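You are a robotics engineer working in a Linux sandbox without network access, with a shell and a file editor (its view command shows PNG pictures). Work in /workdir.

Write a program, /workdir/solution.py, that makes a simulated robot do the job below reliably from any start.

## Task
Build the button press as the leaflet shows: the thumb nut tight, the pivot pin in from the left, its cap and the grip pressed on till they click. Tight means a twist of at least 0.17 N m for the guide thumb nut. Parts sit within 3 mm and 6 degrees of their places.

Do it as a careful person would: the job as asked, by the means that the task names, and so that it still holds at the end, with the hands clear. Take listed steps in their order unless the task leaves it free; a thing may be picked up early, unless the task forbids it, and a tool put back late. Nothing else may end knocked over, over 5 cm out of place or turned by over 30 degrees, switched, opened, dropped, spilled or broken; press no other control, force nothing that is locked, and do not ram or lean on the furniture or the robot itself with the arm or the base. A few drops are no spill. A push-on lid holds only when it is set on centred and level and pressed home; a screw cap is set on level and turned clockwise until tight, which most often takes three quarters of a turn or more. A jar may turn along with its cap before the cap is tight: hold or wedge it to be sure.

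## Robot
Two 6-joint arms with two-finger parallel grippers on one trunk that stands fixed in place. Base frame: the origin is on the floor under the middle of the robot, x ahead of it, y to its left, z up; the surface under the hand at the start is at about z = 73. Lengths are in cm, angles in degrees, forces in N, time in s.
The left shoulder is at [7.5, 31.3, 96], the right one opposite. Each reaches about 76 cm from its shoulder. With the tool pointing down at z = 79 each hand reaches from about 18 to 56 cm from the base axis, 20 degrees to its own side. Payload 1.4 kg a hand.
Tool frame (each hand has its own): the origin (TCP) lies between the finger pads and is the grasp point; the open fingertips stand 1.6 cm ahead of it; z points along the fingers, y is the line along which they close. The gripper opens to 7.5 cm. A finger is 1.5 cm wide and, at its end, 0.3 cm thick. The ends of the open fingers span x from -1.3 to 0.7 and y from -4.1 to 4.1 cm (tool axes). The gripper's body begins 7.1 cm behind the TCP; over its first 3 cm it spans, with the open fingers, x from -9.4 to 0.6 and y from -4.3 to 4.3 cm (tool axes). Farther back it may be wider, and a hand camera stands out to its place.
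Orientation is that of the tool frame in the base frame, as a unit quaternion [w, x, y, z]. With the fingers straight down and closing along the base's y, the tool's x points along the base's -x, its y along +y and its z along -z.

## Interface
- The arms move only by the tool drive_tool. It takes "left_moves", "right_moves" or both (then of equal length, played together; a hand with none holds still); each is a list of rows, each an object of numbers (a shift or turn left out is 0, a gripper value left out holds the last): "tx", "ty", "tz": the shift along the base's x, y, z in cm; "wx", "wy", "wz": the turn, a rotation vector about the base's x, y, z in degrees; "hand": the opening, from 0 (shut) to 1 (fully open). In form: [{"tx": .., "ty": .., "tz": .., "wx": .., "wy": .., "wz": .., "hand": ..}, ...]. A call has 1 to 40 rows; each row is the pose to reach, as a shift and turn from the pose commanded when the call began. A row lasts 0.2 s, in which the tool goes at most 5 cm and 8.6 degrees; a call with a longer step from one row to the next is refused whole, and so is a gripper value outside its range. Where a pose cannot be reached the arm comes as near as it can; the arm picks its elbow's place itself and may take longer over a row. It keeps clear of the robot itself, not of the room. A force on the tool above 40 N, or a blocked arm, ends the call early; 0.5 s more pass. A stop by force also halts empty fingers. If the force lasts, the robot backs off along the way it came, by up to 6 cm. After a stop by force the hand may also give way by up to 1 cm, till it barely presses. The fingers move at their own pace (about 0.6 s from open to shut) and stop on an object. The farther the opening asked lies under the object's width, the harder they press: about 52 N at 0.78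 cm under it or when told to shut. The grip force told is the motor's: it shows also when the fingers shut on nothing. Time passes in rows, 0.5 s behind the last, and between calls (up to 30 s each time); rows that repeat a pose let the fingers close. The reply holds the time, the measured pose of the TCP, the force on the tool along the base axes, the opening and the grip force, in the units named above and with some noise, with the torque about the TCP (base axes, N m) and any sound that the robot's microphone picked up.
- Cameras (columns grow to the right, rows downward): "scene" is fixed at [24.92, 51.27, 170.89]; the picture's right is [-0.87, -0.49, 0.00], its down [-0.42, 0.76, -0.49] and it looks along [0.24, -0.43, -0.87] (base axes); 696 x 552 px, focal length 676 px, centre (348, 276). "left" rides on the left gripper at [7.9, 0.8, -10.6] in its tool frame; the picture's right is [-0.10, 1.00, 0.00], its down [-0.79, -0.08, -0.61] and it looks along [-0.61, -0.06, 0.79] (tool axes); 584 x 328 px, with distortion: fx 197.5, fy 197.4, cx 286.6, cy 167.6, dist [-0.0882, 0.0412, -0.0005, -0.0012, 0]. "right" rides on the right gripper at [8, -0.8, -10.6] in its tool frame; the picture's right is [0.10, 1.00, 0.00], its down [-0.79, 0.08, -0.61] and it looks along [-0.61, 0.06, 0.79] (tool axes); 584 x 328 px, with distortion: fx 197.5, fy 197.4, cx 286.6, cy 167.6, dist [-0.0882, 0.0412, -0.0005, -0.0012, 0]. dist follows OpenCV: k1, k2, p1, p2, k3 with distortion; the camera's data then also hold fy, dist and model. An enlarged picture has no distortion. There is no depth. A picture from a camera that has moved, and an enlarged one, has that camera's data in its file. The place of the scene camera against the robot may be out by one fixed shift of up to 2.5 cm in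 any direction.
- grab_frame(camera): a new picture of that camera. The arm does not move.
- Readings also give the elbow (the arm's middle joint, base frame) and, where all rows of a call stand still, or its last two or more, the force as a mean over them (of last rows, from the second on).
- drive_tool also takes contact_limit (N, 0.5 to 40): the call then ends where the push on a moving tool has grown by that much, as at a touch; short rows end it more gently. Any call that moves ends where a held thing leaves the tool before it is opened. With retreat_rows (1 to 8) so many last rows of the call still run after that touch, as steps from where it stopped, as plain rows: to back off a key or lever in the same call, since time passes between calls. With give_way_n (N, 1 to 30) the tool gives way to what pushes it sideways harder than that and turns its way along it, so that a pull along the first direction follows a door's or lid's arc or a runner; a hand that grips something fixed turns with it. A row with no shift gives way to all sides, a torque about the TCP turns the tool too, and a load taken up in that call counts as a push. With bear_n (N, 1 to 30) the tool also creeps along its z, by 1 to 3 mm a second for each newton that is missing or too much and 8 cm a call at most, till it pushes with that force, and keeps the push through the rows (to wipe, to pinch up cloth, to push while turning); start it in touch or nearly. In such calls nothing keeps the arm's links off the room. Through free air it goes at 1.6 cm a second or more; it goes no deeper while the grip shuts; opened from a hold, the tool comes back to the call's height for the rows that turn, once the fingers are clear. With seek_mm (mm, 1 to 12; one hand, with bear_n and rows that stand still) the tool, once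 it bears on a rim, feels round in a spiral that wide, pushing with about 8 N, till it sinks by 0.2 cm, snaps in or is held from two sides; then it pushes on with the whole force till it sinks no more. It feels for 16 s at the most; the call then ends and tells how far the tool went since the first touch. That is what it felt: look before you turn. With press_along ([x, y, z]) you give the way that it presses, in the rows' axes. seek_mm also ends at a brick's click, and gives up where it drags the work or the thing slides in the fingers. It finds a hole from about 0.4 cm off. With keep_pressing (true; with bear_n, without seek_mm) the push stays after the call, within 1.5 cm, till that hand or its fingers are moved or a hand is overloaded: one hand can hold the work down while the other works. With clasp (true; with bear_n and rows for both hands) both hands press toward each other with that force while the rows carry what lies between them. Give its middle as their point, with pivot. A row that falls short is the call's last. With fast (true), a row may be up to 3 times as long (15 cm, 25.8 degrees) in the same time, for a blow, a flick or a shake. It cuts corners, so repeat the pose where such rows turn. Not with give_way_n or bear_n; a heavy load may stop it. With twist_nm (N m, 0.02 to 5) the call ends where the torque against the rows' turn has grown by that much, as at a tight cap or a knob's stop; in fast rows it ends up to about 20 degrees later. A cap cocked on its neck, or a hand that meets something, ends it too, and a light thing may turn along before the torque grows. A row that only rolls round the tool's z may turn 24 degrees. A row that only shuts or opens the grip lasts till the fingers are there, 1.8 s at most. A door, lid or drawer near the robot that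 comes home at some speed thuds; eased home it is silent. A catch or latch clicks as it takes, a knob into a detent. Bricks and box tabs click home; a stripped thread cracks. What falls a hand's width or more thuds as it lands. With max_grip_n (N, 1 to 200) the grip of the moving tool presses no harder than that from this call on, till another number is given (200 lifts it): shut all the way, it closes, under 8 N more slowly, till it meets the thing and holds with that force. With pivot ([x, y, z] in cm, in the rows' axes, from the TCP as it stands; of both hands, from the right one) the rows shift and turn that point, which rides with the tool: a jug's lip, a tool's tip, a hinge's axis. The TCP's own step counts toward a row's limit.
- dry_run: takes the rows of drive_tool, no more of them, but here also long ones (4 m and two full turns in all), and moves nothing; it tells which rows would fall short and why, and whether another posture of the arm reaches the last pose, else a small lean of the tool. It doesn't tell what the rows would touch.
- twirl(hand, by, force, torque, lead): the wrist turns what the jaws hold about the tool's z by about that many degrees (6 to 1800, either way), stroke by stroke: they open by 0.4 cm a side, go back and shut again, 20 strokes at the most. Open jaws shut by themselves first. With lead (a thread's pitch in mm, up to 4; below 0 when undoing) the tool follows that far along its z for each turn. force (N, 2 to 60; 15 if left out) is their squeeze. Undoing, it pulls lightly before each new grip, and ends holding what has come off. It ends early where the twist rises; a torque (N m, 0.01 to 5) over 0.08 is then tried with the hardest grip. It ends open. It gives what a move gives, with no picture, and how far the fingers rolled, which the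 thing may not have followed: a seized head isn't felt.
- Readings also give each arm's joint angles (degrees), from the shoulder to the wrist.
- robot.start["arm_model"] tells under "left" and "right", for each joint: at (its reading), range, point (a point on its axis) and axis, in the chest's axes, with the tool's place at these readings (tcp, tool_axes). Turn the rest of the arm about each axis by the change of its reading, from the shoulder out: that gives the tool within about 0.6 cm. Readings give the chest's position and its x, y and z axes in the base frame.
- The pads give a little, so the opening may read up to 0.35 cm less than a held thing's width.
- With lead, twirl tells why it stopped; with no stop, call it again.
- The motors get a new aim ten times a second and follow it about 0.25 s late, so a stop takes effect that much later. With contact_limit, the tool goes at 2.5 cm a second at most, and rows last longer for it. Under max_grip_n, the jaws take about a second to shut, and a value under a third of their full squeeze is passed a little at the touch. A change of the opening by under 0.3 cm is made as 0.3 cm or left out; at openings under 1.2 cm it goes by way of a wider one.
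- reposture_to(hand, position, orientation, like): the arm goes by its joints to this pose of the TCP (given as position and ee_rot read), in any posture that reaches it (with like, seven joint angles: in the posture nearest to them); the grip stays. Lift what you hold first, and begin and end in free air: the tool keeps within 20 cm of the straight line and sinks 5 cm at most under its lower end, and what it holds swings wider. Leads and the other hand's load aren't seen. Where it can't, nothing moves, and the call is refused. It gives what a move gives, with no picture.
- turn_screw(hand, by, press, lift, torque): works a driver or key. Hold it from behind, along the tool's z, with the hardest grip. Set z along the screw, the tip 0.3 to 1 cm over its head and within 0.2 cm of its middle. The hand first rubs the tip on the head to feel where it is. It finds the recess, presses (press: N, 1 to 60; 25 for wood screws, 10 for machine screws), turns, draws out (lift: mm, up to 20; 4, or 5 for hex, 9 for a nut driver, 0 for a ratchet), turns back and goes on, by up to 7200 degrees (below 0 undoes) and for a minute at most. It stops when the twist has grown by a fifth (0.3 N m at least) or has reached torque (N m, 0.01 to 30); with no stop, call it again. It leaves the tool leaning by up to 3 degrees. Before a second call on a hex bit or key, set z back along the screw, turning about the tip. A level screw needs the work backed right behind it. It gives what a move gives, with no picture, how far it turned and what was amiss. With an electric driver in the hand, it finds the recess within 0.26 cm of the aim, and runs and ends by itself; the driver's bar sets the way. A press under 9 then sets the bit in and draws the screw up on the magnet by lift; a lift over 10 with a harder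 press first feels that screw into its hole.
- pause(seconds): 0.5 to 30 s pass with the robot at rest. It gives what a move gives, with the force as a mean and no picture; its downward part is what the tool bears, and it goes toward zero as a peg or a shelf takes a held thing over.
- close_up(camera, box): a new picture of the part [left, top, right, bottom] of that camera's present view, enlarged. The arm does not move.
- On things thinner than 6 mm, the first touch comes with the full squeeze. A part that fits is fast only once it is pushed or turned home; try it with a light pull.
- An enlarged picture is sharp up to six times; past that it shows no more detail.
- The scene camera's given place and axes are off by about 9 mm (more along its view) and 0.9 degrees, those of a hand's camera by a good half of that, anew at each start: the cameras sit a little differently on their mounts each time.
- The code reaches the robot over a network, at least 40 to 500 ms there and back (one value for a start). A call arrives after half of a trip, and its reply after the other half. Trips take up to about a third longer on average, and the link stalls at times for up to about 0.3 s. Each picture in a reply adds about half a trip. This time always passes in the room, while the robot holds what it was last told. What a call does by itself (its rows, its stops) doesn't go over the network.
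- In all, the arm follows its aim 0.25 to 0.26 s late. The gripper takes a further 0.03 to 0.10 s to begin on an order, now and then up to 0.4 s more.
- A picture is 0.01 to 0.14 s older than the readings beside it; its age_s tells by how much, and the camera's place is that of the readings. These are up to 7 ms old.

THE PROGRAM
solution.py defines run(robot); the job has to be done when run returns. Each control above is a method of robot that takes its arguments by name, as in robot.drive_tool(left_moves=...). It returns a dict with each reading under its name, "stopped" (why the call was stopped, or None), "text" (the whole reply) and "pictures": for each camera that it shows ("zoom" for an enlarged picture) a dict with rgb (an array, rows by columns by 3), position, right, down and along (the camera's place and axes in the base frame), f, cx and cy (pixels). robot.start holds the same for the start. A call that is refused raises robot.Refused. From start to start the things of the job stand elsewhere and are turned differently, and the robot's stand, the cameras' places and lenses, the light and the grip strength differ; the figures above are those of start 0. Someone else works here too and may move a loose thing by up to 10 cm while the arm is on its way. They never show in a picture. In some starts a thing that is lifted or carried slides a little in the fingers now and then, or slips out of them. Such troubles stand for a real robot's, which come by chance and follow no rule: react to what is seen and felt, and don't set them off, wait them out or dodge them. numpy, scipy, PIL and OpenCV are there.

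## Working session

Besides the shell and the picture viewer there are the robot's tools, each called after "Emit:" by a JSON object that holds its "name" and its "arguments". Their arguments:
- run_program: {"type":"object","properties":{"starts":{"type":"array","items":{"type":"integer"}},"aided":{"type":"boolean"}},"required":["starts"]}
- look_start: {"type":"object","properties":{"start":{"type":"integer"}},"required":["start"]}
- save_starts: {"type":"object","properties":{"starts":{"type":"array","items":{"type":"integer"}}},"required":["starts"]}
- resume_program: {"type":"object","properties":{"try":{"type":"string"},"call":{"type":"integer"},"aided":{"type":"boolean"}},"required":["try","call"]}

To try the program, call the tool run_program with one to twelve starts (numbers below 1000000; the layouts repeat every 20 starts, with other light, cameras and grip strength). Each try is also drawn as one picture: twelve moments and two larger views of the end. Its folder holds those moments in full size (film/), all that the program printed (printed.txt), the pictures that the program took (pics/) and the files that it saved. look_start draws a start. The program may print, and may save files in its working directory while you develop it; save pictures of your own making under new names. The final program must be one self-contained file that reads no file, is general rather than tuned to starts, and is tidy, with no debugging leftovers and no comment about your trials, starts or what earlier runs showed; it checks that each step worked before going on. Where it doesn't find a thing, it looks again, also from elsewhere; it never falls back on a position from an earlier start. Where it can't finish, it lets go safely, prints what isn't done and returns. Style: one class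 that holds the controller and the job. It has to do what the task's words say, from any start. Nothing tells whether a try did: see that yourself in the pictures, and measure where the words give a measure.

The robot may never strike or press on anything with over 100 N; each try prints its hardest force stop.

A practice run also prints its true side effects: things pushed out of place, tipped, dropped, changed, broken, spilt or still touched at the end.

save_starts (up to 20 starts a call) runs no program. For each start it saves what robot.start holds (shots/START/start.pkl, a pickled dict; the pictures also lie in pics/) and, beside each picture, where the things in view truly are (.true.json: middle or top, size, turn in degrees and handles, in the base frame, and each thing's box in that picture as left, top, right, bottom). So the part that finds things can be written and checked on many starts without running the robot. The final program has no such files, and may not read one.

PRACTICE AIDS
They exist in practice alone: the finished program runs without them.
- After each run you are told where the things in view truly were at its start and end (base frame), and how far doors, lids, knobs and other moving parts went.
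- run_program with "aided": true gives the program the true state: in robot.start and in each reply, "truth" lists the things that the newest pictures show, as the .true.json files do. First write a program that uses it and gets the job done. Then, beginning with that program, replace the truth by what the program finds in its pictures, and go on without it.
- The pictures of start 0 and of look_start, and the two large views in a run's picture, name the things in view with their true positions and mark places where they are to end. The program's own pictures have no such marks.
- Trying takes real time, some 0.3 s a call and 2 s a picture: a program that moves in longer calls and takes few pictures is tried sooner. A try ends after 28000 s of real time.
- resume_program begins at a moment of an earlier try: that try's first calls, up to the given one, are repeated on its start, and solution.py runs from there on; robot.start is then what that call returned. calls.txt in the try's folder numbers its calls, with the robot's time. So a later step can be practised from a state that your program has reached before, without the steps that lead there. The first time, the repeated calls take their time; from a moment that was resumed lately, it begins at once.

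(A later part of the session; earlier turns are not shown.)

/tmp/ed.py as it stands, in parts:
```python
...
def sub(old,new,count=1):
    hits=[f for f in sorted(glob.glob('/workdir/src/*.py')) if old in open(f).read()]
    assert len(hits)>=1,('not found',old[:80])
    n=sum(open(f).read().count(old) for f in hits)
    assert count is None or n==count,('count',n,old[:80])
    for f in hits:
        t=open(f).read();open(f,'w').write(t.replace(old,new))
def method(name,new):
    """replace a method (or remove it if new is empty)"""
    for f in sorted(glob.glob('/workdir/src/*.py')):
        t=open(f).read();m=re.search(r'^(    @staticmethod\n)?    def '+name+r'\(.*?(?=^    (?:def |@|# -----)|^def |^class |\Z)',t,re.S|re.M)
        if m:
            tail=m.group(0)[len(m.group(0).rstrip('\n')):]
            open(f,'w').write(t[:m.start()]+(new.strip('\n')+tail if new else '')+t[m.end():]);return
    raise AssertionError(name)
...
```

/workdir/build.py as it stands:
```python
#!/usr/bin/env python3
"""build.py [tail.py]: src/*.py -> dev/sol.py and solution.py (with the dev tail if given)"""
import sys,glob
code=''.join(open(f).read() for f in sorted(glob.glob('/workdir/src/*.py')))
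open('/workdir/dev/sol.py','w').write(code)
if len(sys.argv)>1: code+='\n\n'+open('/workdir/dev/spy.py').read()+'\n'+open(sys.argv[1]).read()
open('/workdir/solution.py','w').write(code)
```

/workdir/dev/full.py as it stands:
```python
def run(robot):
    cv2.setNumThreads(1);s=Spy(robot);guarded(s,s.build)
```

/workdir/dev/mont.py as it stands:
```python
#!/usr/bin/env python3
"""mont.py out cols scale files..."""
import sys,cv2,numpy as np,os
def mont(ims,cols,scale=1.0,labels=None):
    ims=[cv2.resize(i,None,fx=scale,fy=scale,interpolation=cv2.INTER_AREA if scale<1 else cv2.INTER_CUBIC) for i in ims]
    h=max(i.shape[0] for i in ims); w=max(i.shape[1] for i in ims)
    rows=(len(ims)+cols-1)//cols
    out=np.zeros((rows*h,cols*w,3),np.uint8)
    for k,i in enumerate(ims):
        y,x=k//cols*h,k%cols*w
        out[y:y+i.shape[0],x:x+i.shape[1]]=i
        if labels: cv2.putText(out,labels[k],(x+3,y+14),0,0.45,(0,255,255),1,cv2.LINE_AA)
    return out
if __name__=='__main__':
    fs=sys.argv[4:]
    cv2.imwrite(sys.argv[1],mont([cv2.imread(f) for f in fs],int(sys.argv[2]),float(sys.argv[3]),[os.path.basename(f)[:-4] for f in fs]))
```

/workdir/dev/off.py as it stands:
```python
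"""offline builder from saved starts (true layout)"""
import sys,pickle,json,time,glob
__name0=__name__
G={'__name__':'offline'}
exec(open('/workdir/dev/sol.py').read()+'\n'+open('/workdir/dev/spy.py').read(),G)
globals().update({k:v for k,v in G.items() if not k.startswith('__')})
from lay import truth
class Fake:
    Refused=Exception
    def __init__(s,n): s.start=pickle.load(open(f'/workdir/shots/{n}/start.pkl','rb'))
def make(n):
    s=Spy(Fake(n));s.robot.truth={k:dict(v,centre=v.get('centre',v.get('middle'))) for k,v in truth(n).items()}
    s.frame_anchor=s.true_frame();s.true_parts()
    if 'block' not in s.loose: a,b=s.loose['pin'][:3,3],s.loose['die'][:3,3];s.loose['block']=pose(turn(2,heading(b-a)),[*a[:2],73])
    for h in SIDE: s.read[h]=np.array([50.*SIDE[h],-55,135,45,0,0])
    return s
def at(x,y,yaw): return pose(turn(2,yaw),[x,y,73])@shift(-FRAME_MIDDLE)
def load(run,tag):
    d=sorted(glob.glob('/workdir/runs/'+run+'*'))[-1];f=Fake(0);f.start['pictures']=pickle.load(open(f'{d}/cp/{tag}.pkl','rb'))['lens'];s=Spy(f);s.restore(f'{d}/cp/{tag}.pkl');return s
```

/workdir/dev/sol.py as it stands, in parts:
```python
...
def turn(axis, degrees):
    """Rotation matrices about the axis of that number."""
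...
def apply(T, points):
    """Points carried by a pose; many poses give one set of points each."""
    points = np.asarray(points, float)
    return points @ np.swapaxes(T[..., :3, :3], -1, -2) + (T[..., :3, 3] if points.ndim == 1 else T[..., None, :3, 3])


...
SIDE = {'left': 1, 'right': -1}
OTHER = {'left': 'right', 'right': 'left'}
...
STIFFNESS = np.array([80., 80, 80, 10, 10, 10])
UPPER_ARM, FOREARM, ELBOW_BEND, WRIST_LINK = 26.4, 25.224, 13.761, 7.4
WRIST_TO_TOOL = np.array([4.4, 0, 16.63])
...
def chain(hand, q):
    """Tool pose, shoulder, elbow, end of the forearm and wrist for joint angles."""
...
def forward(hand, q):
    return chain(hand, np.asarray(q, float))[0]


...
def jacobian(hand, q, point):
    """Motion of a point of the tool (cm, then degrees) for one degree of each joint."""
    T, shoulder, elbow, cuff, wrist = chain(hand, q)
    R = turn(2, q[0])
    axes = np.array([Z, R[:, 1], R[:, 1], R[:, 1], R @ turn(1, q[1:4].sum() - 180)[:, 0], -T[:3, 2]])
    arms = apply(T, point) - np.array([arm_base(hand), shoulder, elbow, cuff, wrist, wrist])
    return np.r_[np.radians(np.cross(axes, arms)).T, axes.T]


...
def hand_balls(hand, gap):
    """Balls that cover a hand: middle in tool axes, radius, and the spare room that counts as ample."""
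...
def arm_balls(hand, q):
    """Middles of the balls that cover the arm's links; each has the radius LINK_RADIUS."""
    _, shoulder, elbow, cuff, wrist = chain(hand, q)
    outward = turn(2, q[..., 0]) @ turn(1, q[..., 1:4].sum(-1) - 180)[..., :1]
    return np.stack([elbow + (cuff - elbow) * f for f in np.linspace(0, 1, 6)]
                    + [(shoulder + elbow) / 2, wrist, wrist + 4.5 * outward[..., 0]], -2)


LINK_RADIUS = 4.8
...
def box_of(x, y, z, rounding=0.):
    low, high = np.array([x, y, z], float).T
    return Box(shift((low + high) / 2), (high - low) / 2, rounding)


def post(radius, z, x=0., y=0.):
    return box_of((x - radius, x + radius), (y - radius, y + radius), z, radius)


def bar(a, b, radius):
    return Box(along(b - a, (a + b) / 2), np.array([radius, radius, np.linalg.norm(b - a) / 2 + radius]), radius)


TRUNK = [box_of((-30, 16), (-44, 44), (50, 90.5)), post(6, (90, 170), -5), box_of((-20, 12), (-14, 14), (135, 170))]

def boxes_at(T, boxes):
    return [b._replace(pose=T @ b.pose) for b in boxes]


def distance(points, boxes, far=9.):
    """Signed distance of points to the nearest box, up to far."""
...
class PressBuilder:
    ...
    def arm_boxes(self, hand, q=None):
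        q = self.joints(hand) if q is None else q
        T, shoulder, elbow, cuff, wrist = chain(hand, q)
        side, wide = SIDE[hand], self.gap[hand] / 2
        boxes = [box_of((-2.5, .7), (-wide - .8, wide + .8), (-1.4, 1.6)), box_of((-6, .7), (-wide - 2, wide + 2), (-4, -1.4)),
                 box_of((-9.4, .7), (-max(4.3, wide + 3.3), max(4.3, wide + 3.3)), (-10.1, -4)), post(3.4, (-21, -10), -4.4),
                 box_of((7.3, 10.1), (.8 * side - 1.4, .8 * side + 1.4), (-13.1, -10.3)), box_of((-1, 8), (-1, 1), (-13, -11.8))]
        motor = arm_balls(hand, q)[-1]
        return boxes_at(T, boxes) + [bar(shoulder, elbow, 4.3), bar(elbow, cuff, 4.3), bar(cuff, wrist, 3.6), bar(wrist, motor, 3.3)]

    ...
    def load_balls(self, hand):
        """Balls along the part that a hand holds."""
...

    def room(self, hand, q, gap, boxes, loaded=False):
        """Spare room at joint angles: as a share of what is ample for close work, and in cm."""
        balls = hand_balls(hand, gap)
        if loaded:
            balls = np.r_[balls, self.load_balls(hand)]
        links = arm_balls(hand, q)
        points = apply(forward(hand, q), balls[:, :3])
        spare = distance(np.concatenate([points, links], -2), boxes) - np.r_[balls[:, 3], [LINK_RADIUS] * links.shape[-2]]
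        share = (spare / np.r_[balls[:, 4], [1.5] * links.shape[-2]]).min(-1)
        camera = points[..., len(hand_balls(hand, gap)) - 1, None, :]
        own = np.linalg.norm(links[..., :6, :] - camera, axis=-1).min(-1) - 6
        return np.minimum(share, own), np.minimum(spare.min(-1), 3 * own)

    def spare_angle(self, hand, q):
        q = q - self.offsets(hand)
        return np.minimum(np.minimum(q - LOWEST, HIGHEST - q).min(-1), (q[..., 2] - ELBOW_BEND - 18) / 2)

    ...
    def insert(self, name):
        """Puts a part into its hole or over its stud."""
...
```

```bash
cd /workdir; export OMP_NUM_THREADS=1 OPENBLAS_NUM_THREADS=1; python - <<'E'
import sys;sys.path.insert(0,'/workdir/dev')
from ed import *
print(open('/workdir/dev/ed.py').read())
sub('''    """Middles of the balls that cover the arm's links; each has the radius LINK_RADIUS."""
    _, shoulder, elbow, cuff, wrist = chain(hand, q)
    outward = turn(2, q[..., 0]) @ turn(1, q[..., 1:4].sum(-1) - 180)[..., :1]
    return np.stack([elbow + (cuff - elbow) * f for f in np.linspace(0, 1, 6)]
                    + [(shoulder + elbow) / 2, wrist, wrist + 4.5 * outward[..., 0]], -2)
''','''    """Middles of the balls that cover the arm's links, from the shoulder out; each has the radius LINK_RADIUS."""
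    _, shoulder, elbow, cuff, wrist = chain(hand, q)
    crook = elbow - FOREARM_OFFSET * (turn(2, q[..., 0]) @ turn(1, q[..., 1:3].sum(-1)))[..., 0]
    outward = (turn(2, q[..., 0]) @ turn(1, q[..., 1:4].sum(-1) - 180))[..., 0]
    return np.stack([shoulder + (elbow - shoulder) * f for f in np.linspace(0, 1, 6)]
                    + [crook + (cuff - crook) * f for f in np.linspace(0, 1, 6)] + [wrist, wrist + 4.5 * outward], -2)
''')
sub("UPPER_ARM, FOREARM, ELBOW_BEND, WRIST_LINK = 26.4, 25.224, 13.761, 7.4","UPPER_ARM, FOREARM, FOREARM_OFFSET, ELBOW_BEND, WRIST_LINK = 26.4, 25.224, 6., 13.761, 7.4")
sub('''        T, shoulder, elbow, cuff, wrist = chain(hand, q)
        side, wide = SIDE[hand], self.gap[hand] / 2''','''        side, wide = SIDE[hand], self.gap[hand] / 2''')
sub('''        motor = arm_balls(hand, q)[-1]
        return boxes_at(T, boxes) + [bar(shoulder, elbow, 4.3), bar(elbow, cuff, 4.3), bar(cuff, wrist, 3.6), bar(wrist, motor, 3.3)]''',
'''        knots = arm_balls(hand, q)[[0, 5, 6, 11, 12, 13]]
        return boxes_at(forward(hand, q), boxes) + [bar(*link) for link in zip(knots, knots[1:], (4.3, 4.8, 4.3, 3.6, 3.3))]''')
method('room','''    def room(self, hand, q, gap, boxes, loaded=False):
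        """Spare room at joint angles: as a share of what is ample for close work, and in cm."""
        balls = hand_balls(hand, gap)
        camera = len(balls) - 1
        if loaded:
            balls = np.r_[balls, self.load_balls(hand)]
        links, points = arm_balls(hand, q), apply(forward(hand, q), balls[:, :3])
        spare = distance(np.concatenate([points, links[..., 3:, :]], -2), boxes) - np.r_[balls[:, 3], [LINK_RADIUS] * 11]
        share = (spare / np.r_[balls[:, 4], [1.5] * 11]).min(-1)
        to_forearm = np.linalg.norm(links[..., 6:12, :] - points[..., camera, None, :], axis=-1).min(-1) - 6
        upper = links[..., 5:6, :] - links[..., :1, :]
        points = points - links[..., :1, :]
        points -= upper * np.clip((points * upper).sum(-1, keepdims=True) / UPPER_ARM ** 2, 0, 1)
        to_upper_arm = (np.linalg.norm(points, axis=-1) - balls[:, 3]).min(-1) - LINK_RADIUS
        return np.min([share, to_forearm, to_upper_arm / 1.5], 0), np.min([spare.min(-1), 3 * to_forearm, to_upper_arm], 0)
''')
E
python build.py dev/full.py; cd dev; cat > /tmp/t.py <<'E'
import sys;sys.path.insert(0,'/workdir/dev')
from selfc import *
import collections
for kind in ('body','arm'):
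  rows=collections.defaultdict(list)
  for d in D:
    if d['kind']!=kind or d['n']<3: continue
    h=d['hand'];s.read[OTHER[h]]=d['other'];s.gap=d['gap'];b=hand_balls(h,d['gap'][h]);n=len(b);P=np.r_[apply(forward(h,d['edge']),b[:,:3]),arm_balls(h,d['edge'])[3:]];r=np.r_[b[:,3],[4.8]*11]
    boxes=TRUNK if kind=='body' else s.arm_boxes(OTHER[h])
    dist=np.array([distance(P,[b],30)-r for b in boxes]);j,i=np.unravel_index(dist.argmin(),dist.shape)
    lab=('upper' if i-n<3 else 'fore' if i-n<9 else 'wrist') if i>=n else 'cam' if i>=n-7 else 'motor' if i>=n-10 else 'rail' if i>=n-60 else 'finger'
    cm=s.room(h,d['edge'],d['gap'][h],boxes)[1]
    key=(int(j) if kind=='body' else ['tip','fing','rail','motor','cam','stalk','upper','elbow','fore','wl','wm'][j],lab) if cm>dist.min()-.01 else ('own','')
    rows[key].append(cm)
    if cm>2.2: print(kind,key,cm.round(1),h,d['edge'].round(),forward(h,d['edge'])[:3,3])
  for k,v in sorted(rows.items(),key=str):
    if max(v)>.8: print(kind,k,len(v),np.percentile(v,[0,10,50,90,100]).round(1))
print(s.room('left',np.array([69.65,-46.4,139.38,47.06,.69,2.79]),7.5,TRUNK),s.room('left',np.array([75., -65, 142, 20, 0, 0]),7.5,TRUNK))
E
python /tmp/t.py
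```

```text
import re,glob
def sub(old,new,count=1):
    hits=[f for f in sorted(glob.glob('/workdir/src/*.py')) if old in open(f).read()]
    assert len(hits)>=1,('not found',old[:80])
    n=sum(open(f).read().count(old) for f in hits)
    assert count is None or n==count,('count',n,old[:80])
    for f in hits:
        t=open(f).read();open(f,'w').write(t.replace(old,new))
def method(name,new):
    """replace a method (or remove it if new is empty)"""
    for f in sorted(glob.glob('/workdir/src/*.py')):
        t=open(f).read();m=re.search(r'^(    @staticmethod\n)?    def '+name+r'\(.*?(?=^    (?:def |@|# -----)|^def |^class |\Z)',t,re.S|re.M)
        if m:
            tail=m.group(0)[len(m.group(0).rstrip('\n')):]
            open(f,'w').write(t[:m.start()]+(new.strip('\n')+tail if new else '')+t[m.end():]);return
    raise AssertionError(name)
def after(name,new):
    for f in sorted(glob.glob('/workdir/src/*.py')):
        t=open(f).read();m=re.search(r'^    def '+name+r'\(.*?(?=^    (?:def |@|# -----)|^def |^class |\Z)',t,re.S|re.M)
        if m:
            body=m.group(0).rstrip('\n');tail=m.group(0)[len(body):]
            open(f,'w').write(t[:m.start()]+body+'\n\n'+new.strip('\n')+tail+t[m.end():]);return
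    raise AssertionError(name)

body (0, 'wrist') 3.8 left [ 28.  45. 139.  26. -76.  57.] [30.58 23.83 84.37]
body ('own', '') 4.2 right [ 59.  47.  62.  62.  -5. -16.] [29.9   9.56 87.81]
body ('own', '') 48 [-2.3 -1.5 -0.7 -0.2  4.2]
body (0, 'rail') 29 [-4.7 -2.8 -1.4 -0.6  1.9]
body (0, 'wrist') 19 [-5.4 -4.6 -2.6  0.3  3.8]
arm ('fore', 'cam') 2.9 left [-78.  18.  92. -79.   7.  50.] [ 15.15 -19.25 137.83]
arm ('tip', 'fore') 2.2 right [ 42.  48.  64. -11. -47. -65.] [ 62.73   7.73 103.69]
arm ('fore', 'cam') 3.0 left [-61.  -8. 135. -65.  66.  72.] [ 36.23   3.08 119.21]
arm ('cam', 'fore') 2.3 right [ 42.  49.  67. -37. -52. -85.] [ 63.42   6.96 111.16]
arm ('fore', 'cam') 3.4 left [-63.  -8. 134. -65.  59.  64.] [ 34.89   0.58 120.6 ]
arm ('cam', 'fore') 2.4 right [ 41.  50.  62. -34. -63. -71.] [ 63.92   3.84 111.52]
arm ('cam', 'fore') 2.3 right [ 42.  47.  73. -37. -61. -81.] [ 62.52   3.61 108.96]
arm ('elbow', 'cam') 2.7 left [-68.  -6. 135. -61.  67.  75.] [ 33.28  -0.97 117.07]
arm ('fore', 'cam') 3.3 left [-60.  -9. 131. -58.  52.  57.] [ 35.85  -0.47 121.54]
arm ('cam', 'fore') 2.5 right [ 41.  51.  62. -29. -61. -72.] [ 64.28   4.79 108.37]
arm ('fore', 'cam') 3.4 left [-62.  -7. 134. -64.  60.  62.] [ 35.63   0.66 119.18]
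arm ('elbow', 'finger') 3.3 right [85. 15. 72. 22. -8. 31.] [ 15.32  23.13 117.46]
arm ('elbow', 'rail') 4.1 right [ 90.  16.  76.   6. -56.  84.] [ 22.59  16.85 123.79]
arm ('fore', 'finger') 2.5 left [-82.   4. 103. -41.  62.  76.] [ 25.05 -14.75 127.81]
arm ('fore', 'finger') 2.3 left [-76.   2. 115. -59.  29. -43.] [ 27.88 -12.36 124.98]
arm ('fore', 'finger') 2.4 right [ 73.  12.  70.  61. -73. 107.] [ 32.96   0.61 125.5 ]
arm ('fore', 'finger') 2.7 right [ 58. -14. 107.   3.  15.  65.] [ 28.88   8.32 122.41]
arm ('elbow', 'wrist') 3.6 right [70. 13. 97. 45. 11. 25.] [18.34  7.66 95.81]
arm ('upper', 'finger') 2.5 right [ 56.  31.  66.  14.  12. -74.] [ 33.96  25.38 111.75]
arm ('upper', 'finger') 2.3 right [ 51.  54.  68. -68.  33. -57.] [ 36.92  27.96 112.68]
arm ('upper', 'finger') 3.1 right [ 48.  47.  56. -25.  83.  25.] [ 32.53  24.47 112.96]
arm ('fore', 'finger') 2.6 left [-68.  26.  59.  65.  58.  85.] [ 34.4   -9.56 110.43]
arm ('rail', 'fore') 4.0 left [-20.  34. 109.  50. -66.  -9.] [28.12  5.87 88.74]
arm ('fore', 'finger') 3.2 left [-63.  -1.  97.  41.   1. -46.] [ 27.32  -4.71 105.88]
arm ('cam', 'fore') 8 [-1.  -0.9  1.4  2.4  2.5]
arm ('elbow', 'cam') 3 [-0.8 -0.7 -0.3  2.1  2.7]
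arm ('elbow', 'finger') 15 [-2.1 -1.5  0.7  1.6  3.3]
arm ('elbow', 'rail') 2 [-1.1 -0.6  1.5  3.6  4.1]
arm ('elbow', 'wrist') 4 [-0.2 -0.   0.4  2.7  3.6]
arm ('fore', 'cam') 10 [-1.4 -1.1  1.2  3.4  3.4]
arm ('fore', 'finger') 87 [-2.2 -0.9  0.   1.4  3.2]
arm ('fore', 'rail') 6 [-0.9 -0.7 -0.1  0.8  1.3]
arm ('fore', 'wrist') 8 [-2.4 -1.6 -0.2  1.8  2.2]
arm ('rail', 'cam') 17 [-3.9 -3.9 -2.4  0.2  0.9]
arm ('rail', 'fore') 7 [-1.7 -1.4 -0.6  1.5  4. ]
arm ('tip', 'fore') 23 [-1.3 -0.9 -0.1  0.2  2.2]
arm ('upper', 'finger') 56 [-1.8 -1.2 -0.4  0.4  3.1]
arm ('upper', 'rail') 19 [-2.3 -1.7 -0.7  0.6  1.7]
arm ('upper', 'wrist') 10 [-1.9 -1.6 -0.4  0.7  2. ]
arm ('wm', 'cam') 2 [-0.7 -0.5  0.1  0.8  0.9]
arm ('wm', 'finger') 35 [-0.8 -0.5  0.2  1.3  1.6]
(np.float64(-0.5430137593864955), np.float64(-0.8145206390797433)) (np.float64(-1.190346908569336), np.float64(-1.7855203628540037))
```

```bash
cd /workdir; export OMP_NUM_THREADS=1 OPENBLAS_NUM_THREADS=1; python - <<'E'
import sys;sys.path.insert(0,'/workdir/dev')
from ed import *
sub("(4.3, 4.8, 4.3, 3.6, 3.3)","(4.5, 6, 5.3, 3.6, 3.6)")
sub("post(6, (90, 170), -5), box_of((-20, 12), (-14, 14), (135, 170))]","post(3.5, (90, 170), -5), box_of((-18, 10), (-12, 12), (137, 170))]")
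E
python build.py dev/full.py; cd dev; python /tmp/t.py | grep -v "left\|right"; cat > /tmp/t2.py <<'E'
import sys;sys.path.insert(0,'/workdir/dev')
from off import *
s=make(0)
for q in ([75., -65, 142, 20, 0, 0],[75,-55,135,20,0,0],[75,-50,130,20,0,0],[70,-50,128,25,0,0],[65,-52,130,25,0,0],[80,-45,125,25,0,0]):
    q=np.array(q,float);s.read['left']=q;s.read['right']=q*[-1,1,1,1,1,1]
    print(q,[s.room('left',q,7.5,[b])[1].round(1) for b in TRUNK+[box_of((99,100),(0,1),(0,1))]],s.room('left',q,7.5,s.arm_boxes('right'))[1].round(1),forward('left',q)[:3,3],arm_balls('left',q)[[5,6,11]].ravel())
E
python /tmp/t2.py
```

```text
body ('own', '') 49 [-2.3 -1.5 -0.7 -0.2  4.2]
body (0, 'rail') 29 [-4.7 -2.8 -1.4 -0.6  1.9]
body (0, 'wrist') 19 [-5.4 -4.6 -2.6  0.3  3.8]
body (1, 'finger') 14 [-1.5 -1.  -0.5 -0.   1. ]
body (1, 'fore') 57 [-3.3 -2.8 -1.5  0.2  1.4]
body (2, 'wrist') 45 [-8.2 -6.9 -3.7 -0.5  0.9]
arm ('cam', 'fore') 8 [-1.  -0.9  1.4  2.4  2.5]
arm ('elbow', 'cam') 4 [-2.2 -2.1 -1.6  0.6  1.5]
arm ('elbow', 'finger') 22 [-3.3 -2.  -0.8  0.   2.1]
arm ('elbow', 'rail') 3 [-2.3 -1.4  2.3  2.8  2.9]
arm ('elbow', 'wrist') 5 [-1.9 -1.5 -0.8  0.9  1.6]
arm ('fore', 'cam') 14 [-2.4 -2.1 -1.5  2.4  2.4]
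arm ('fore', 'finger') 110 [-3.2 -1.9 -0.8  0.6  2.3]
arm ('fore', 'wrist') 9 [-3.4 -2.6 -1.1  0.7  1.2]
arm ('rail', 'cam') 16 [-3.9 -3.9 -2.5  0.3  0.9]
arm ('rail', 'fore') 7 [-1.7 -1.4 -0.6  1.5  4. ]
arm ('tip', 'fore') 23 [-1.3 -0.9 -0.1  0.2  2.2]
arm ('upper', 'rail') 18 [-2.5 -1.9 -1.  -0.2  1.5]
arm ('wm', 'finger') 38 [-1.  -0.8 -0.2  0.9  1.3]
(np.float64(-0.5430137593864955), np.float64(-0.8145206390797433)) (np.float64(0.47631975809733085), np.float64(0.7144796371459963))
[ 75. -65. 142.  20.   0.   0.] [np.float64(4.2), np.float64(0.7), np.float64(4.2), np.float64(4.2)] 3.9 [ 12.19  53.1  111.22] [  0.32   8.82 107.16  -0.02   7.52 113.     6.15  30.58 118.51]
[ 75. -55. 135.  20.   0.   0.] [np.float64(4.2), np.float64(3.2), np.float64(4.2), np.float64(4.2)] 4.2 [ 12.82  55.46 112.8 ] [  0.92  11.04 111.14   0.65  10.04 117.05   6.9   33.34 121.31]
[ 75. -50. 130.  20.   0.   0.] [np.float64(4.2), np.float64(4.2), np.float64(4.2), np.float64(4.2)] 4.2 [ 13.19  56.82 114.63] [  1.28  12.4  112.97   1.01  11.39 118.88   7.26  34.7  123.13]
[ 70. -50. 128.  25.   0.   0.] [np.float64(4.2), np.float64(4.2), np.float64(4.2), np.float64(4.2)] 4.2 [ 15.21  55.29 114.24] [ -0.23  12.88 112.97  -0.66  11.7  118.84   7.54  34.22 123.93]
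[ 65. -52. 130.  25.   0.   0.] [np.float64(4.2), np.float64(3.8), np.float64(4.2), np.float64(4.2)] 4.2 [ 17.13  53.87 113.52] [ -1.95  12.96 112.25  -2.47  11.83 118.12   7.65  33.55 123.22]
[ 80. -45. 125.  25.   0.   0.] [np.float64(4.2), np.float64(4.2), np.float64(4.2), np.float64(4.2)] 4.2 [ 10.95  58.06 114.36] [  3.11  13.59 114.67   2.92  12.56 120.58   7.11  36.32 124.83]
```

```bash
cd /workdir; python - <<'E'
import sys;sys.path.insert(0,'/workdir/dev')
from ed import *
sub("-65, 142, 20, 0, 0]","-53, 133, 20, 0, 0]")
E
grep -v "^   v\|drag\|settle" runs/042_start40/log.txt | grep -A30 "STEP lever" | cut -c1-200 | head -24; echo; grep -v "^   v\|drag\|settle" runs/042_start48/log.txt | cut -c1-220 | grep -v "lag\|CHECK" | head -50
```

```text
[#690 t=1116 real=1075 cpu=147] STEP lever
[#690 t=1116 real=1075 cpu=147] plan lever right 0 [ 57.06 -33.04]
[#701 t=1132 real=1083 cpu=148] take right lever True gap 1.6 [-26.  60.  68.  54.  -0.  64.]
[#707 t=1144 real=1093 cpu=148] set_down ['right'] None
[#707 t=1144 real=1093 cpu=148] plan lever right 25 None
[#719 t=1159 real=1102 cpu=149] take right lever True gap 1.6 [-14.  58.  70.  50.  25.  79.]
   ! #720 drive_tool stopped in row 7 (right hand): the held thing left the tool; the commanded pose is now the measured one ['stopped in row 7 (right hand): the held thing left the tool; the commande
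[#720 t=1161 real=1104 cpu=149] forget ['lever'] None
[#720 t=1161 real=1104 cpu=149] CHECKPOINT fail_travel_720 call 720
[#720 t=1161 real=1104 cpu=149] TROUBLE lever the lever slipped out of the right hand
[#720 t=1161 real=1104 cpu=149] recover [Lost('the lever slipped out of the right hand')] None
[#731 t=1179 real=1122 cpu=156] inspect_loose ['lever'] None
[#731 t=1179 real=1122 cpu=156] survey 8 pics; sought ['lever'] errors {'grip': 1.9, 'cap': 1.7, 'lever': 2.3} frame [ 46.01  -6.68 -83.7 ] ([46.9, -5.5], -83.0, 0)
[#731 t=1179 real=1122 cpu=156] STEP lever
[#731 t=1179 real=1123 cpu=157] CHECKPOINT fail_plan_731 call 731
[#731 t=1179 real=1123 cpu=157] CHECKPOINT fail_plan_731 call 731
[#731 t=1179 real=1123 cpu=157] TROUBLE lever there is no way to take the lever
[#731 t=1179 real=1123 cpu=157] recover [Trouble('there is no way to take the lever')] None
[#738 t=1189 real=1132 cpu=159] survey 6 pics; sought [] errors {'grip': 1.9, 'cap': 1.7, 'lever': 2.0} frame [ 46.01  -6.68 -83.7 ] ([46.9, -5.5], -83.0, 0)
[#738 t=1189 real=1132 cpu=159] STEP lever
[#738 t=1189 real=1133 cpu=161] CHECKPOINT fail_plan_738 call 738
[#738 t=1189 real=1133 cpu=161] CHECKPOINT fail_plan_738 call 738
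[#738 t=1189 real=1133 cpu=161] TROUBLE lever there is no way to take the lever
[#738 t=1189 real=1133 cpu=161] recover [Trouble('there is no way to take the lever')] None

[#4 t=10 real=11 cpu=4] find_frame [] None
[#60 t=79 real=168 cpu=56] inspect_loose TROUBLE there is no room to look from near
[#60 t=79 real=168 cpu=56] recover [Trouble('there is no room to look from near')] None
[#77 t=143 real=190 cpu=61] inspect_loose ['die'] None
[#80 t=150 real=194 cpu=62] inspect_loose ['guide'] None
[#96 t=170 real=221 cpu=72] inspect_loose ['guide'] None
[#96 t=170 real=221 cpu=72] survey 29 pics; sought ['die'] errors {'grip': 1.6, 'bush': 1.6, 'cap': 35.3} frame [ 54.79   1.54 -89.1 ] ([53.9, 0.5], -90.0, 0)
[#109 t=186 real=240 cpu=76] survey 11 pics; sought [] errors {'grip': 1.6, 'bush': 1.6, 'cap': 35.3} frame [ 54.79   1.54 -89.1 ] ([53.9, 0.5], -90.0, 0)
[#110 t=186 real=243 cpu=78] plan lever right 0 [ 54.7  -36.36]
[#119 t=206 real=254 cpu=79] take right lever True gap 1.6 [ 24.  33. 117.  31.   0. -84.]
[#125 t=217 real=266 cpu=80] set_down ['right'] None
[#137 t=224 real=282 cpu=83] survey 11 pics; sought [] errors {'grip': 1.6, 'bush': 1.6, 'cap': 35.3, 'lever': 1.7} frame [ 54.79   1.54 -89.1 ] ([53.9, 0.5], -90.0, 0)
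[#137 t=224 real=282 cpu=84] plan nut left 40 [39. 26.]
[#151 t=251 real=295 cpu=85] take left nut True gap 2.37 [-50.  66.  60.  15.  -0.  -0.]
[#157 t=264 real=307 cpu=85] set_down ['left'] None
[#169 t=273 real=323 cpu=89] survey 11 pics; sought [] errors {'grip': 1.6, 'bush': 1.6, 'cap': 35.3, 'lever': 1.7} frame [ 54.79   1.54 -89.1 ] ([53.9, 0.5], -90.0, 0)
[#169 t=273 real=324 cpu=90] plan guide right 10 [ 39.25 -40.24]
[#179 t=293 real=335 cpu=91] take right guide True gap 4.38 [ 11.  71.  45.  65. -10. -87.]
[#185 t=304 real=345 cpu=91] set_down ['right'] None
[#197 t=309 real=360 cpu=95] survey 11 pics; sought [] errors {'grip': 1.6, 'bush': 1.6, 'cap': 35.3, 'lever': 1.7} frame [ 54.79   1.54 -89.1 ] ([53.9, 0.5], -90.0, 0)
[#197 t=309 real=360 cpu=95] haul from [ 54.79   1.54 -89.1 ] ([53.9, 0.5], -90.0, 0) to [ 47.33  -7.87 -84.45] 14
[#197 t=309 real=361 cpu=95]   grasp right [ 0.   0.2 15.8] tilt 30.0 spin 180.0 11 to [ 48.86  -5.64 -87.64] effort 1.01
[#213 t=341 real=381 cpu=97] hauled [ 48.41  -5.99 -87.97] ([47.5, -6.5], -89.0, 0)
[#225 t=348 real=397 cpu=101] survey 11 pics; sought [] errors {'grip': 1.6, 'bush': 1.6, 'cap': 35.3, 'lever': 1.8} frame [ 48.48  -5.55 -87.89] ([47.5, -6.5], -89.0, 0)
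[#236 t=348 real=408 cpu=105] survey 11 pics; sought [] errors {'grip': 1.7, 'bush': 1.6, 'cap': 35.3, 'lever': 1.8} frame [ 48.48  -5.54 -87.89] ([47.5, -6.5], -89.0, 0)
[#236 t=348 real=408 cpu=105] STEP die
[#236 t=348 real=409 cpu=105] plan die left 40 None
[#247 t=376 real=418 cpu=106] take left die True gap 2.27 [ -21.   53.   88.   32.   39. -102.]
   ! #248 drive_tool None ['the left forearm leant on something, up to 14 N']
[#438 t=581 real=603 cpu=111] enter ['left'] None
[#438 t=581 real=603 cpu=111] lower ['left'] True
[#443 t=586 real=606 cpu=112] leave ['left'] None
[#447 t=591 real=611 cpu=113] see_seated ['die'] True
[#447 t=591 real=611 cpu=113] DONE die (array([-0.02,  0.08,  5.9 ]), 0, -85.0)
[#458 t=600 real=625 cpu=117] survey 10 pics; sought [] errors {'grip': 1.6, 'bush': 1.5, 'cap': 35.3, 'lever': 1.6} frame [ 48.51  -5.6  -88.2 ] ([47.5, -6.5], -89.0, 0)
[#458 t=600 real=625 cpu=117] STEP guide
[#458 t=600 real=625 cpu=117] plan guide right 25 None
[#471 t=622 real=635 cpu=118] take right guide True gap 4.38 [-22.  57.  83.  63.   9. -21.]
[#508 t=660 real=674 cpu=120] enter ['right'] None
[#509 t=661 real=675 cpu=120] lower ['right'] True
[#513 t=661 real=678 cpu=121] leave TROUBLE the guide is beside its place
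[#513 t=661 real=678 cpu=121] TROUBLE guide the guide is beside its place
[#520 t=676 real=690 cpu=121] set_down ['right'] None
[#520 t=676 real=690 cpu=121] recover [Trouble('the guide is beside its place')] None
[#532 t=691 real=706 cpu=125] survey 10 pics; sought [] errors {'grip': 1.7, 'bush': 1.7, 'cap': 35.3, 'lever': 1.8} frame [ 48.5   -5.54 -88.33] ([47.5, -6.5], -89.0, 0)
[#532 t=691 real=706 cpu=125] STEP guide
[#532 t=691 real=706 cpu=125] plan guide right 10 None
[#546 t=714 real=716 cpu=126] take right guide True gap 4.38 [ 12.  49.  88.  52.   2. -10.]
[#575 t=746 real=750 cpu=128] enter ['right'] None
[#576 t=748 real=752 cpu=128] lower ['right'] True
```

```bash
cd /workdir; sed -n '/STEP spring/,/set_down/p' runs/042_start43/log.txt | cut -c1-190 | head -70; cat dev/show.py /tmp/ids.py
```

```text
[#488 t=1116 real=1080 cpu=181] STEP spring
[#488 t=1116 real=1081 cpu=182] plan spring right 25 None
   v234 spring loose 0.50 [ 0.78  0.54 -0.55]
   v235 spring loose 0.50 [-0.11 -0.26  0.22]
   v236 right held True 0.59 [0.06 0.11 0.04] [ 0.44  0.48 -0.14]
[#499 t=1147 real=1092 cpu=183] take right spring True gap 2.12 [ 47.  22. 133.  -0.   2.   2.]
   v237 right frame ok 0.64 [-0.12  0.65  0.01 -0.   -0.    0.36]
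   v238 right held True 0.59 [-0.01 -0.04  0.04] [-0.61 -0.04  0.01]
   v239 left frame ok 0.51 [ 0.5  -0.75 -0.01  0.   -0.03 10.72]
   v240 left held False 0.30 [0. 0. 0.] [0. 0. 0.]
   v241 right frame ok 0.70 [ -0.43   0.87   0.01  -0.01   0.02 -10.49]
   v242 right held True 0.60 [ 0.02 -0.03 -0.01] [0.21 0.01 0.  ]
   v243 left frame ok 0.53 [ 0.45 -0.77 -0.    0.01 -0.02 10.45]
   v244 left held False 0.31 [0. 0. 0.] [0. 0. 0.]
   settle in 4
   #518 put_spring [-0.08 -0.03  0.27] -> [-0.03 -0.07 -0.07  0.17  0.14 -0.09] lag [-0.4 -1.1 -0.2 -0.8] [0.3 0.3 1.1 0.3]
[#518 t=1180 real=1120 cpu=187] lower ['right'] True
   v245 right frame ok 0.72 [ -0.37   0.84   0.01  -0.01   0.02 -10.28]
   v246 right held True 0.62 [ 0.   -0.01  0.02] [ 0.17  0.11 -0.  ]
   v247 left frame ok 0.53 [ 0.48 -0.69 -0.    0.01 -0.02 10.32]
   v248 left held False 0.26 [0. 0. 0.] [0. 0. 0.]
   ! #524 drive_tool None ['heard: thud']
[#525 t=1188 real=1132 cpu=189] leave ['right'] None
   v249 right frame ok 0.63 [ -0.34   0.95   0.01  -0.01   0.02 -10.62]
   v250 right focus spring False 0.18 [0. 0. 0. 0. 0. 0.]
   v251 right frame ok 0.61 [-0.02 -0.03  0.    0.   -0.    0.09]
   v252 right focus spring False 0.21 [0. 0. 0. 0. 0. 0.]
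   v253 right frame ok 0.63 [-0.02  0.    0.    0.   -0.   -0.04]
   v254 right focus spring False 0.26 [0. 0. 0. 0. 0. 0.]
   v255 right frame ok 0.62 [-0.   -0.01  0.    0.   -0.   -0.02]
   v256 right focus spring False 0.22 [0. 0. 0. 0. 0. 0.]
[#539 t=1214 real=1150 cpu=194] forget ['spring'] None
[#539 t=1214 real=1150 cpu=194] see_seated TROUBLE the spring is not at its place
[#539 t=1214 real=1150 cpu=194] TROUBLE spring the spring is not at its place
[#539 t=1214 real=1150 cpu=194] recover [Lost('the spring is not at its place')] None
   v257 scene frame ok 0.65 [ 0.3  -0.8  -0.   -0.   -0.   -0.46]
   v259 block loose 0.84 [ 0.   -0.   -0.08]
   v260 pin loose 0.58 [0.01 0.   0.01]
   v261 lever loose 0.71 [ 0.02 -0.01  0.05]
   v262 ram loose 0.72 [0.01 0.   0.01]
   v263 grip loose 0.67 [ 0.02 -0.   -0.11]
   v264 cap loose 0.69 [ 0.03 -0.   -0.01]
[#575 t=1306 real=1257 cpu=252] inspect_loose ['spring'] None
[#575 t=1306 real=1257 cpu=252] survey 33 pics; sought ['spring'] errors {'block': 1.7, 'pin': 1.7, 'lever': 2.0, 'ram': 1.7, 'grip': 2.0, 'cap': 1.9} frame [ 47.52 -13.13 -87.57] ([49.3, -1
[#575 t=1306 real=1257 cpu=252] STEP spring
[#575 t=1306 real=1259 cpu=253] plan spring right 95 [ 42.81 -42.12]
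   v290 spring loose 0.58 [ 0.26 -0.09 -0.06]
   v291 spring loose 0.57 [-0.1   0.01 -0.08]
   v292 right held True 0.51 [-0.02  0.11 -0.  ] [-0.09  0.08 -0.14]
[#584 t=1328 real=1271 cpu=255] take right spring True gap 2.15 [ 22.  25. 130.  29.   3. -40.]
   v293 right held True 0.55 [0.04 0.1  0.03] [-0.06  0.02 -0.12]
[#590 t=1341 real=1281 cpu=256] set_down ['right'] None
#!/usr/bin/env python3
"""show.py rundir cols scale ids... -> /tmp/a.png with fitted outlines (id 'r12' = raw)"""
import sys,pickle,cv2,numpy as np,glob
from mont import mont
d=sorted(glob.glob('/workdir/runs/'+sys.argv[1]+'*'))[-1];S=pickle.load(open(d+'/shots.pkl','rb'));ims=[];lab=[]
for a in sys.argv[4:]:
    n=int(a.lstrip('r'));s=S[n];im=cv2.imread(f"{d}/v/{s['n']:03d}.png");F=sorted(s['fits'].values(),key=lambda f:-f[0])[:3]
    if a[0]!='r':
        for (sc,uv,_),col in zip(F,[(0,255,255),(255,0,255),(255,255,0)]):
            for u in uv: cv2.circle(im,tuple(np.round(u*16).astype(int)),14,col,-1,cv2.LINE_AA,4)
    ims.append(cv2.resize(im,None,fx=584/im.shape[1],fy=584/im.shape[1],interpolation=cv2.INTER_AREA) if im.shape[1]!=584 else im);lab.append(f"{s['n']} {s['name']} {s['by']} "+' '.join(f'{f[0]:.2f}' for f in F))
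cv2.imwrite('/tmp/a.png',mont(ims,int(sys.argv[2]),float(sys.argv[3]),lab))
import sys,pickle,glob
d=sorted(glob.glob('/workdir/runs/'+sys.argv[1]+'*'))[-1];S=pickle.load(open(d+'/shots.pkl','rb'))
for s in S:
    if s['by'] in sys.argv[2:]: print(s['n'],s['call'],s['name'],s['by'],[round(f[0],2) for f in s['fits'].values()])
```

```bash
cd /workdir; sed -n '/STEP lever/,/TROUBLE/p' runs/042_start40/log.txt | head -14 | cut -c1-150; cd dev; python /tmp/ids.py 042_start40 see_held | tail -3; grep -h "left the tool" ../runs/*/log.txt -c | tr '\n' ' '
```

```text
[#690 t=1116 real=1075 cpu=147] STEP lever
[#690 t=1116 real=1075 cpu=147] plan lever right 0 [ 57.06 -33.04]
   v303 lever loose 0.78 [ 0.02  0.21 -0.07]
   v304 lever loose 0.77 [0.05 0.03 0.04]
   v305 right held True 0.82 [ 0.05 -0.06 -0.01] [ 0.32  0.18 -0.16]
[#701 t=1132 real=1083 cpu=148] take right lever True gap 1.6 [-26.  60.  68.  54.  -0.  64.]
   v306 right held True 0.82 [-0.01  0.15  0.16] [ 0.54  1.09 -0.  ]
[#707 t=1144 real=1093 cpu=148] set_down ['right'] None
[#707 t=1144 real=1093 cpu=148] plan lever right 25 None
   v307 lever loose 0.79 [-0.18 -0.2  -0.43]
   v308 lever loose 0.79 [0.01 0.04 0.08]
   settle in 3
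   v309 right held True 0.70 [ 0.1  -0.12  0.1 ] [-0.11  0.13 -0.15]
[#719 t=1159 real=1102 cpu=149] take right lever True gap 1.6 [-14.  58.  70.  50.  25.  79.]
305 701 right see_held [0.82]
306 703 right see_held [0.82]
309 719 right see_held [0.7]
0 0 0 0 0 0 0 0 0 0 0 0 0 0 0 0 0 0 1 0 0 0 0 0 0 0 0 0 0 0 0 0 0 0 0 0 0 0 0 0 0 0 0 0 0 0 0 0 0 0 0 0 0 1 0 1 0 0 0 0 0 0 0 0 0 0 0 
```

```bash
cd /workdir/dev; python show.py 042_start43 3 .75 237 239 240 245 246 248
```

```text
(no output)
```

View /tmp/a.png

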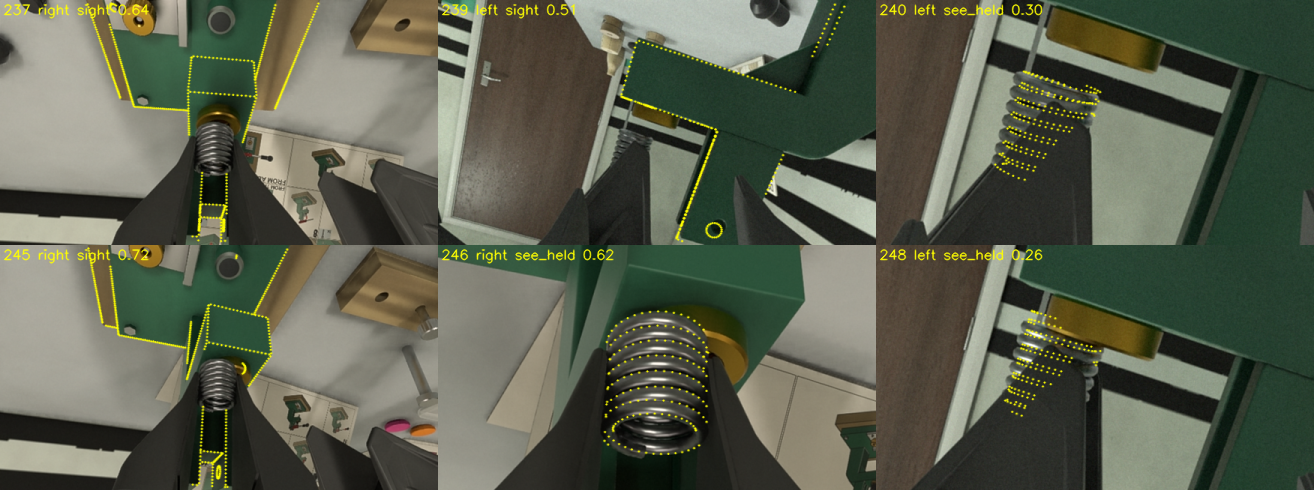

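```bash
cd /workdir; sed -n '/^def make_view/,$p' src/b_vision.py | head -175; cat dev/views.py
```

```text
def make_view(picture, camera):
    rgb = np.asarray(picture['rgb'])
    image = cv2.GaussianBlur(np.log(rgb.astype(np.float32) + 25), (0, 0), 1.)
    gx, gy = cv2.Sobel(image, -1, 1, 0, scale=1 / 8), cv2.Sobel(image, -1, 0, 1, scale=1 / 8)
    total = np.ones((1, 3), np.float32)
    tensor = cv2.merge([cv2.transform(product, total) for product in (gx * gx, gx * gy, gy * gy)])
    grain = np.sqrt(np.percentile(tensor[::3, ::3, 0] + tensor[::3, ::3, 2], 40))
    return dict(rgb=rgb, tensor=tensor, grain=max(.002, 1.5 * float(grain)), camera=camera, cover=NOTHING, maps={},
                f=picture['f'], centre=np.array([picture['cx'], picture['cy']]) - .5, size=np.array(rgb.shape[1::-1]))


def project(view, points):
    seen = apply(inverse(view['camera']), points)
    return view['centre'] + view['f'] * seen[..., :2] / np.maximum(seen[..., 2:], .5)


def on_level(view, pixels, z):
    """Where the rays through pixels meet the height z."""
    pixels = np.asarray(pixels, float)
    rays = np.concatenate([(pixels - view['centre']) / view['f'], np.ones(pixels.shape[:-1] + (1,))], -1)
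    rays, eye = rays @ view['camera'][:3, :3].T, view['camera'][:3, 3]
    return eye + rays * (z - eye[2]) / np.minimum(rays[..., 2:], -1e-3)


def in_view(view, points, border=3):
    uv = project(view, points)
    ahead = (points - view['camera'][:3, 3]) @ view['camera'][:3, 2] > 2
    return ahead & ((uv > border) & (uv < view['size'] - 1 - border)).all(-1)


def outline(shape, T, view, border=3):
    """The edge points of a shape at T that the view shows."""
    eye = apply(inverse(T), view['camera'][:3, 3])
    edges = contour(shape, eye)
    edges = edges[in_view(view, apply(T, edges[:, :3]), border)]
    edges = edges[np.abs((unit(eye - edges[:, :3]) * edges[:, 3:]).sum(1)) < .97]
    edges = edges[~hidden(edges[:, :3], eye, shape['solids'])]
    return edges[~hidden(apply(T, edges[:, :3]), view['camera'][:3, 3], view['cover']['solids'], .03)]


def pixels_of(view, T, edges):
    """Pixels of edge points and the normals there."""
    uv = project(view, apply(T, edges[:, :3]))
    tangent = unit(project(view, apply(T, edges[:, :3] + .01 * edges[:, 3:])) - uv)
    return uv, np.c_[-tangent[:, 1], tangent[:, 0]]


def contrast(tensor, nx, ny):
    across = tensor[..., 0] * nx * nx + 2 * tensor[..., 1] * nx * ny + tensor[..., 2] * ny * ny
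    return np.sqrt(np.maximum(3 * across - 2 * (tensor[..., 0] + tensor[..., 2]), 0))


def strength(view, value):
    value = np.maximum(value - .7 * view['grain'], 0)
    return value / (value + 2.5 * view['grain'])


def crossings(view, uv, normals, reach):
    """Offsets and strengths of the picture's edges along each normal."""
    steps = np.arange(-reach - 1, reach + 2.)
    grid = np.float32(uv[:, None] + normals[:, None] * steps[:, None])
    tangent = np.float32(normals[:, None, ::-1] * [1, -1])
    tensor = sum(cv2.remap(view['tensor'], grid + k * tangent, None, cv2.INTER_LINEAR) for k in (-2, 0, 2)) / 3
    value = contrast(tensor, normals[:, :1], normals[:, 1:])
    before, here, after = value[:, :-2], value[:, 1:-1], value[:, 2:]
    peak = (here >= before) & (here > after)
    fine = .5 * (before - after) / np.minimum(before - 2 * here + after, -1e-9)
    return steps[1:-1] + np.where(peak, fine, 0), np.where(peak, strength(view, here), 0)


def fit(shape, T, view, trust, widths=(4, 2, 1)):
    """Draws a shape's edges onto those of the view; trust is the information of the pose T, in its own axes."""
    prior = T
    for width in widths:
        edges = outline(shape, T, view)
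        if not len(edges):
            return Match(T, 0., 0, np.zeros((6, 6)))
        points, (uv, normals) = edges[:, :3], pixels_of(view, T, edges)
        offsets, strengths = crossings(view, uv, normals, int(2.5 * width + 2))
        for _ in range(4):
            M = inverse(view['camera']) @ T
            seen = apply(M, points)
            errors = offsets - ((project(view, apply(T, points)) - uv) * normals).sum(1)[:, None]
            likeness = strengths * np.exp(-.5 * (errors / width) ** 2)
            best = np.arange(len(points)), likeness.argmax(1)
            J = (np.c_[normals, -(normals * seen[:, :2]).sum(1) / seen[:, 2]] * view['f'] / seen[:, 2:]) @ M[:3, :3]
            J = np.c_[J, np.radians(np.cross(points, J))]
            weight = .3 * likeness[best] / width ** 2
            information = J.T @ (J * weight[:, None])
            T = nudge(T, np.linalg.solve(information + trust, J.T @ (weight * errors[best]) - trust @ between(prior, T)))
    return Match(T, float(likeness[best].mean()), len(points), information)


def trust_of(*spread):
    return np.diag(1 / np.array(spread, float) ** 2)


def edge_maps(view, cell):
    """Edge strength in eight directions, pooled over cells of that many pixels."""
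    if cell not in view['maps']:
        maps = [strength(view, contrast(view['tensor'], np.float32(np.cos(a)), np.float32(np.sin(a))))
                for a in np.arange(8) * np.pi / 8]
        view['maps'][cell] = [cv2.dilate(m, np.ones((cell + 1, cell + 1), np.uint8))[::cell, ::cell] for m in maps]
    return view['maps'][cell]


def sweep(shape, T, view, reach, cell):
    """Scores of the shape's outline when it is slid over the picture by up to reach pixels."""
    edges = outline(shape, T, view, -(reach // 2))
    edges, n = edges[::len(edges) // 200 + 1], reach // cell
    total = np.zeros((2 * n + 1, 2 * n + 1), np.float32)
    if len(edges) < 10:
        return total
    uv, normals = pixels_of(view, T, edges)
    maps = edge_maps(view, cell)
    rows, columns = maps[0].shape
    for (x, y), k in zip(np.round(uv / cell).astype(int), np.round(heading(normals) / 22.5).astype(int) % 8):
        x0, x1, y0, y1 = max(x - n, 0), min(x + n + 1, columns), max(y - n, 0), min(y + n + 1, rows)
        if x1 > x0 and y1 > y0:
            total[y0 - y + n:y1 - y + n, x0 - x + n:x1 - x + n] += maps[k][y0:y1, x0:x1]
    return total / len(edges)


def search(shape, poses, view, reach, trust, middle, level=False, cell=2, tries=4):
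    """The best fit from several poses, each slid by up to reach cm across the view (with level: over the table)."""
    seeds, shapes = [], variants(shape)
    for T, shape in product(poses, shapes):
        centre = apply(T, middle)
        depth = max(apply(inverse(view['camera']), centre)[2], 3.)
        scores = sweep(shape, T, view, int(min(reach * view['f'] / depth, 300)) + cell, cell)
        peaks = np.argwhere((scores == cv2.dilate(scores, np.ones((5, 5)))) & (scores > .75 * scores.max()))
        for y, x in peaks[np.argsort(-scores[tuple(peaks.T)])[:tries]]:
            slide = (np.array([x, y]) - len(scores) // 2) * cell
            step = (on_level(view, project(view, centre) + slide, centre[2]) - centre if level
                    else view['camera'][:3, :2] @ slide * depth / view['f'])
            seeds.append((scores[y, x], shape, shift(step) @ T))
    seeds.sort(key=lambda seed: -seed[0])
    fits = [fit(shape, T, view, trust, (1.5 * cell, 2, 1)) for _, shape, T in seeds[:tries + len(shapes) - 1]]
    return max(fits, key=lambda match: match.score, default=Match(poses[0], 0., 0, np.zeros((6, 6))))


def tints(rgb, white):
    """Which pixels are green, yellow, red, black or grey, if white is the table's colour."""
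    r, g, b = np.moveaxis((np.float32(rgb) + 4) / (white + 4), -1, 0)
    masks = dict(green=(g > 1.22 * r) & (g > 1.04 * b), yellow=(r > 1.25 * b) & (g > 1.12 * b) & (r > .95 * g),
                 red=(r > 1.3 * g) & (g < 1.15 * b))
    plain = ~(masks['green'] | masks['yellow'] | masks['red'])
    return dict(masks, black=~masks['green'] & (r + g + b < 2.1), grey=plain)


def tint_share(view, points, tint):
    """The share of the points at which the view shows that tint."""
    points = points[in_view(view, points)]
    points = points[~hidden(points, view['camera'][:3, 3], view['cover']['solids'])]
    columns, rows = project(view, points).round().astype(int).T
    return tints(view['rgb'][rows, columns], view['white'])[tint].sum() / max(len(points), 1)


def clutter(view, pixels):
    """Strength of the edges that run in more than one direction within that many pixels."""
    xx, xy, yy = np.moveaxis(view['tensor'], -1, 0)
    weight = strength(view, np.sqrt(xx + yy) / 1.5) ** 2 / (xx + yy + 1e-12)
    xx, xy, yy = (cv2.GaussianBlur(product * weight, (0, 0), pixels) for product in (xx, xy, yy))
    return (xx + yy) / 2 - np.hypot((xx - yy) / 2, xy)

from off import *
def shot(run,n,cache={}):
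    d=sorted(glob.glob('/workdir/runs/'+run+'*'))[-1]
    if d not in cache: cache[d]=pickle.load(open(d+'/shots.pkl','rb'))
    s=cache[d][n];rgb=cv2.imread(f'{d}/v/{n:03d}.png')[...,::-1].copy()
    v=make_view(dict(rgb=rgb,f=s['f'],cx=s['centre'][0]+.5,cy=s['centre'][1]+.5),s['camera']);v['name']=s['name'];return v,s
def draw(v,shape,T,text=''):
    im=np.ascontiguousarray(v['rgb'][...,::-1]);im=np.uint8(255*(im/255.)**.75)
    for u in project(v,apply(T,outline(shape,T,v)[:,:3])): cv2.circle(im,tuple(np.round(u*16).astype(int)),12,(0,255,255),-1,cv2.LINE_AA,4)
    cv2.putText(im,text,(4,20),0,.6,(0,0,255),2);return im
```

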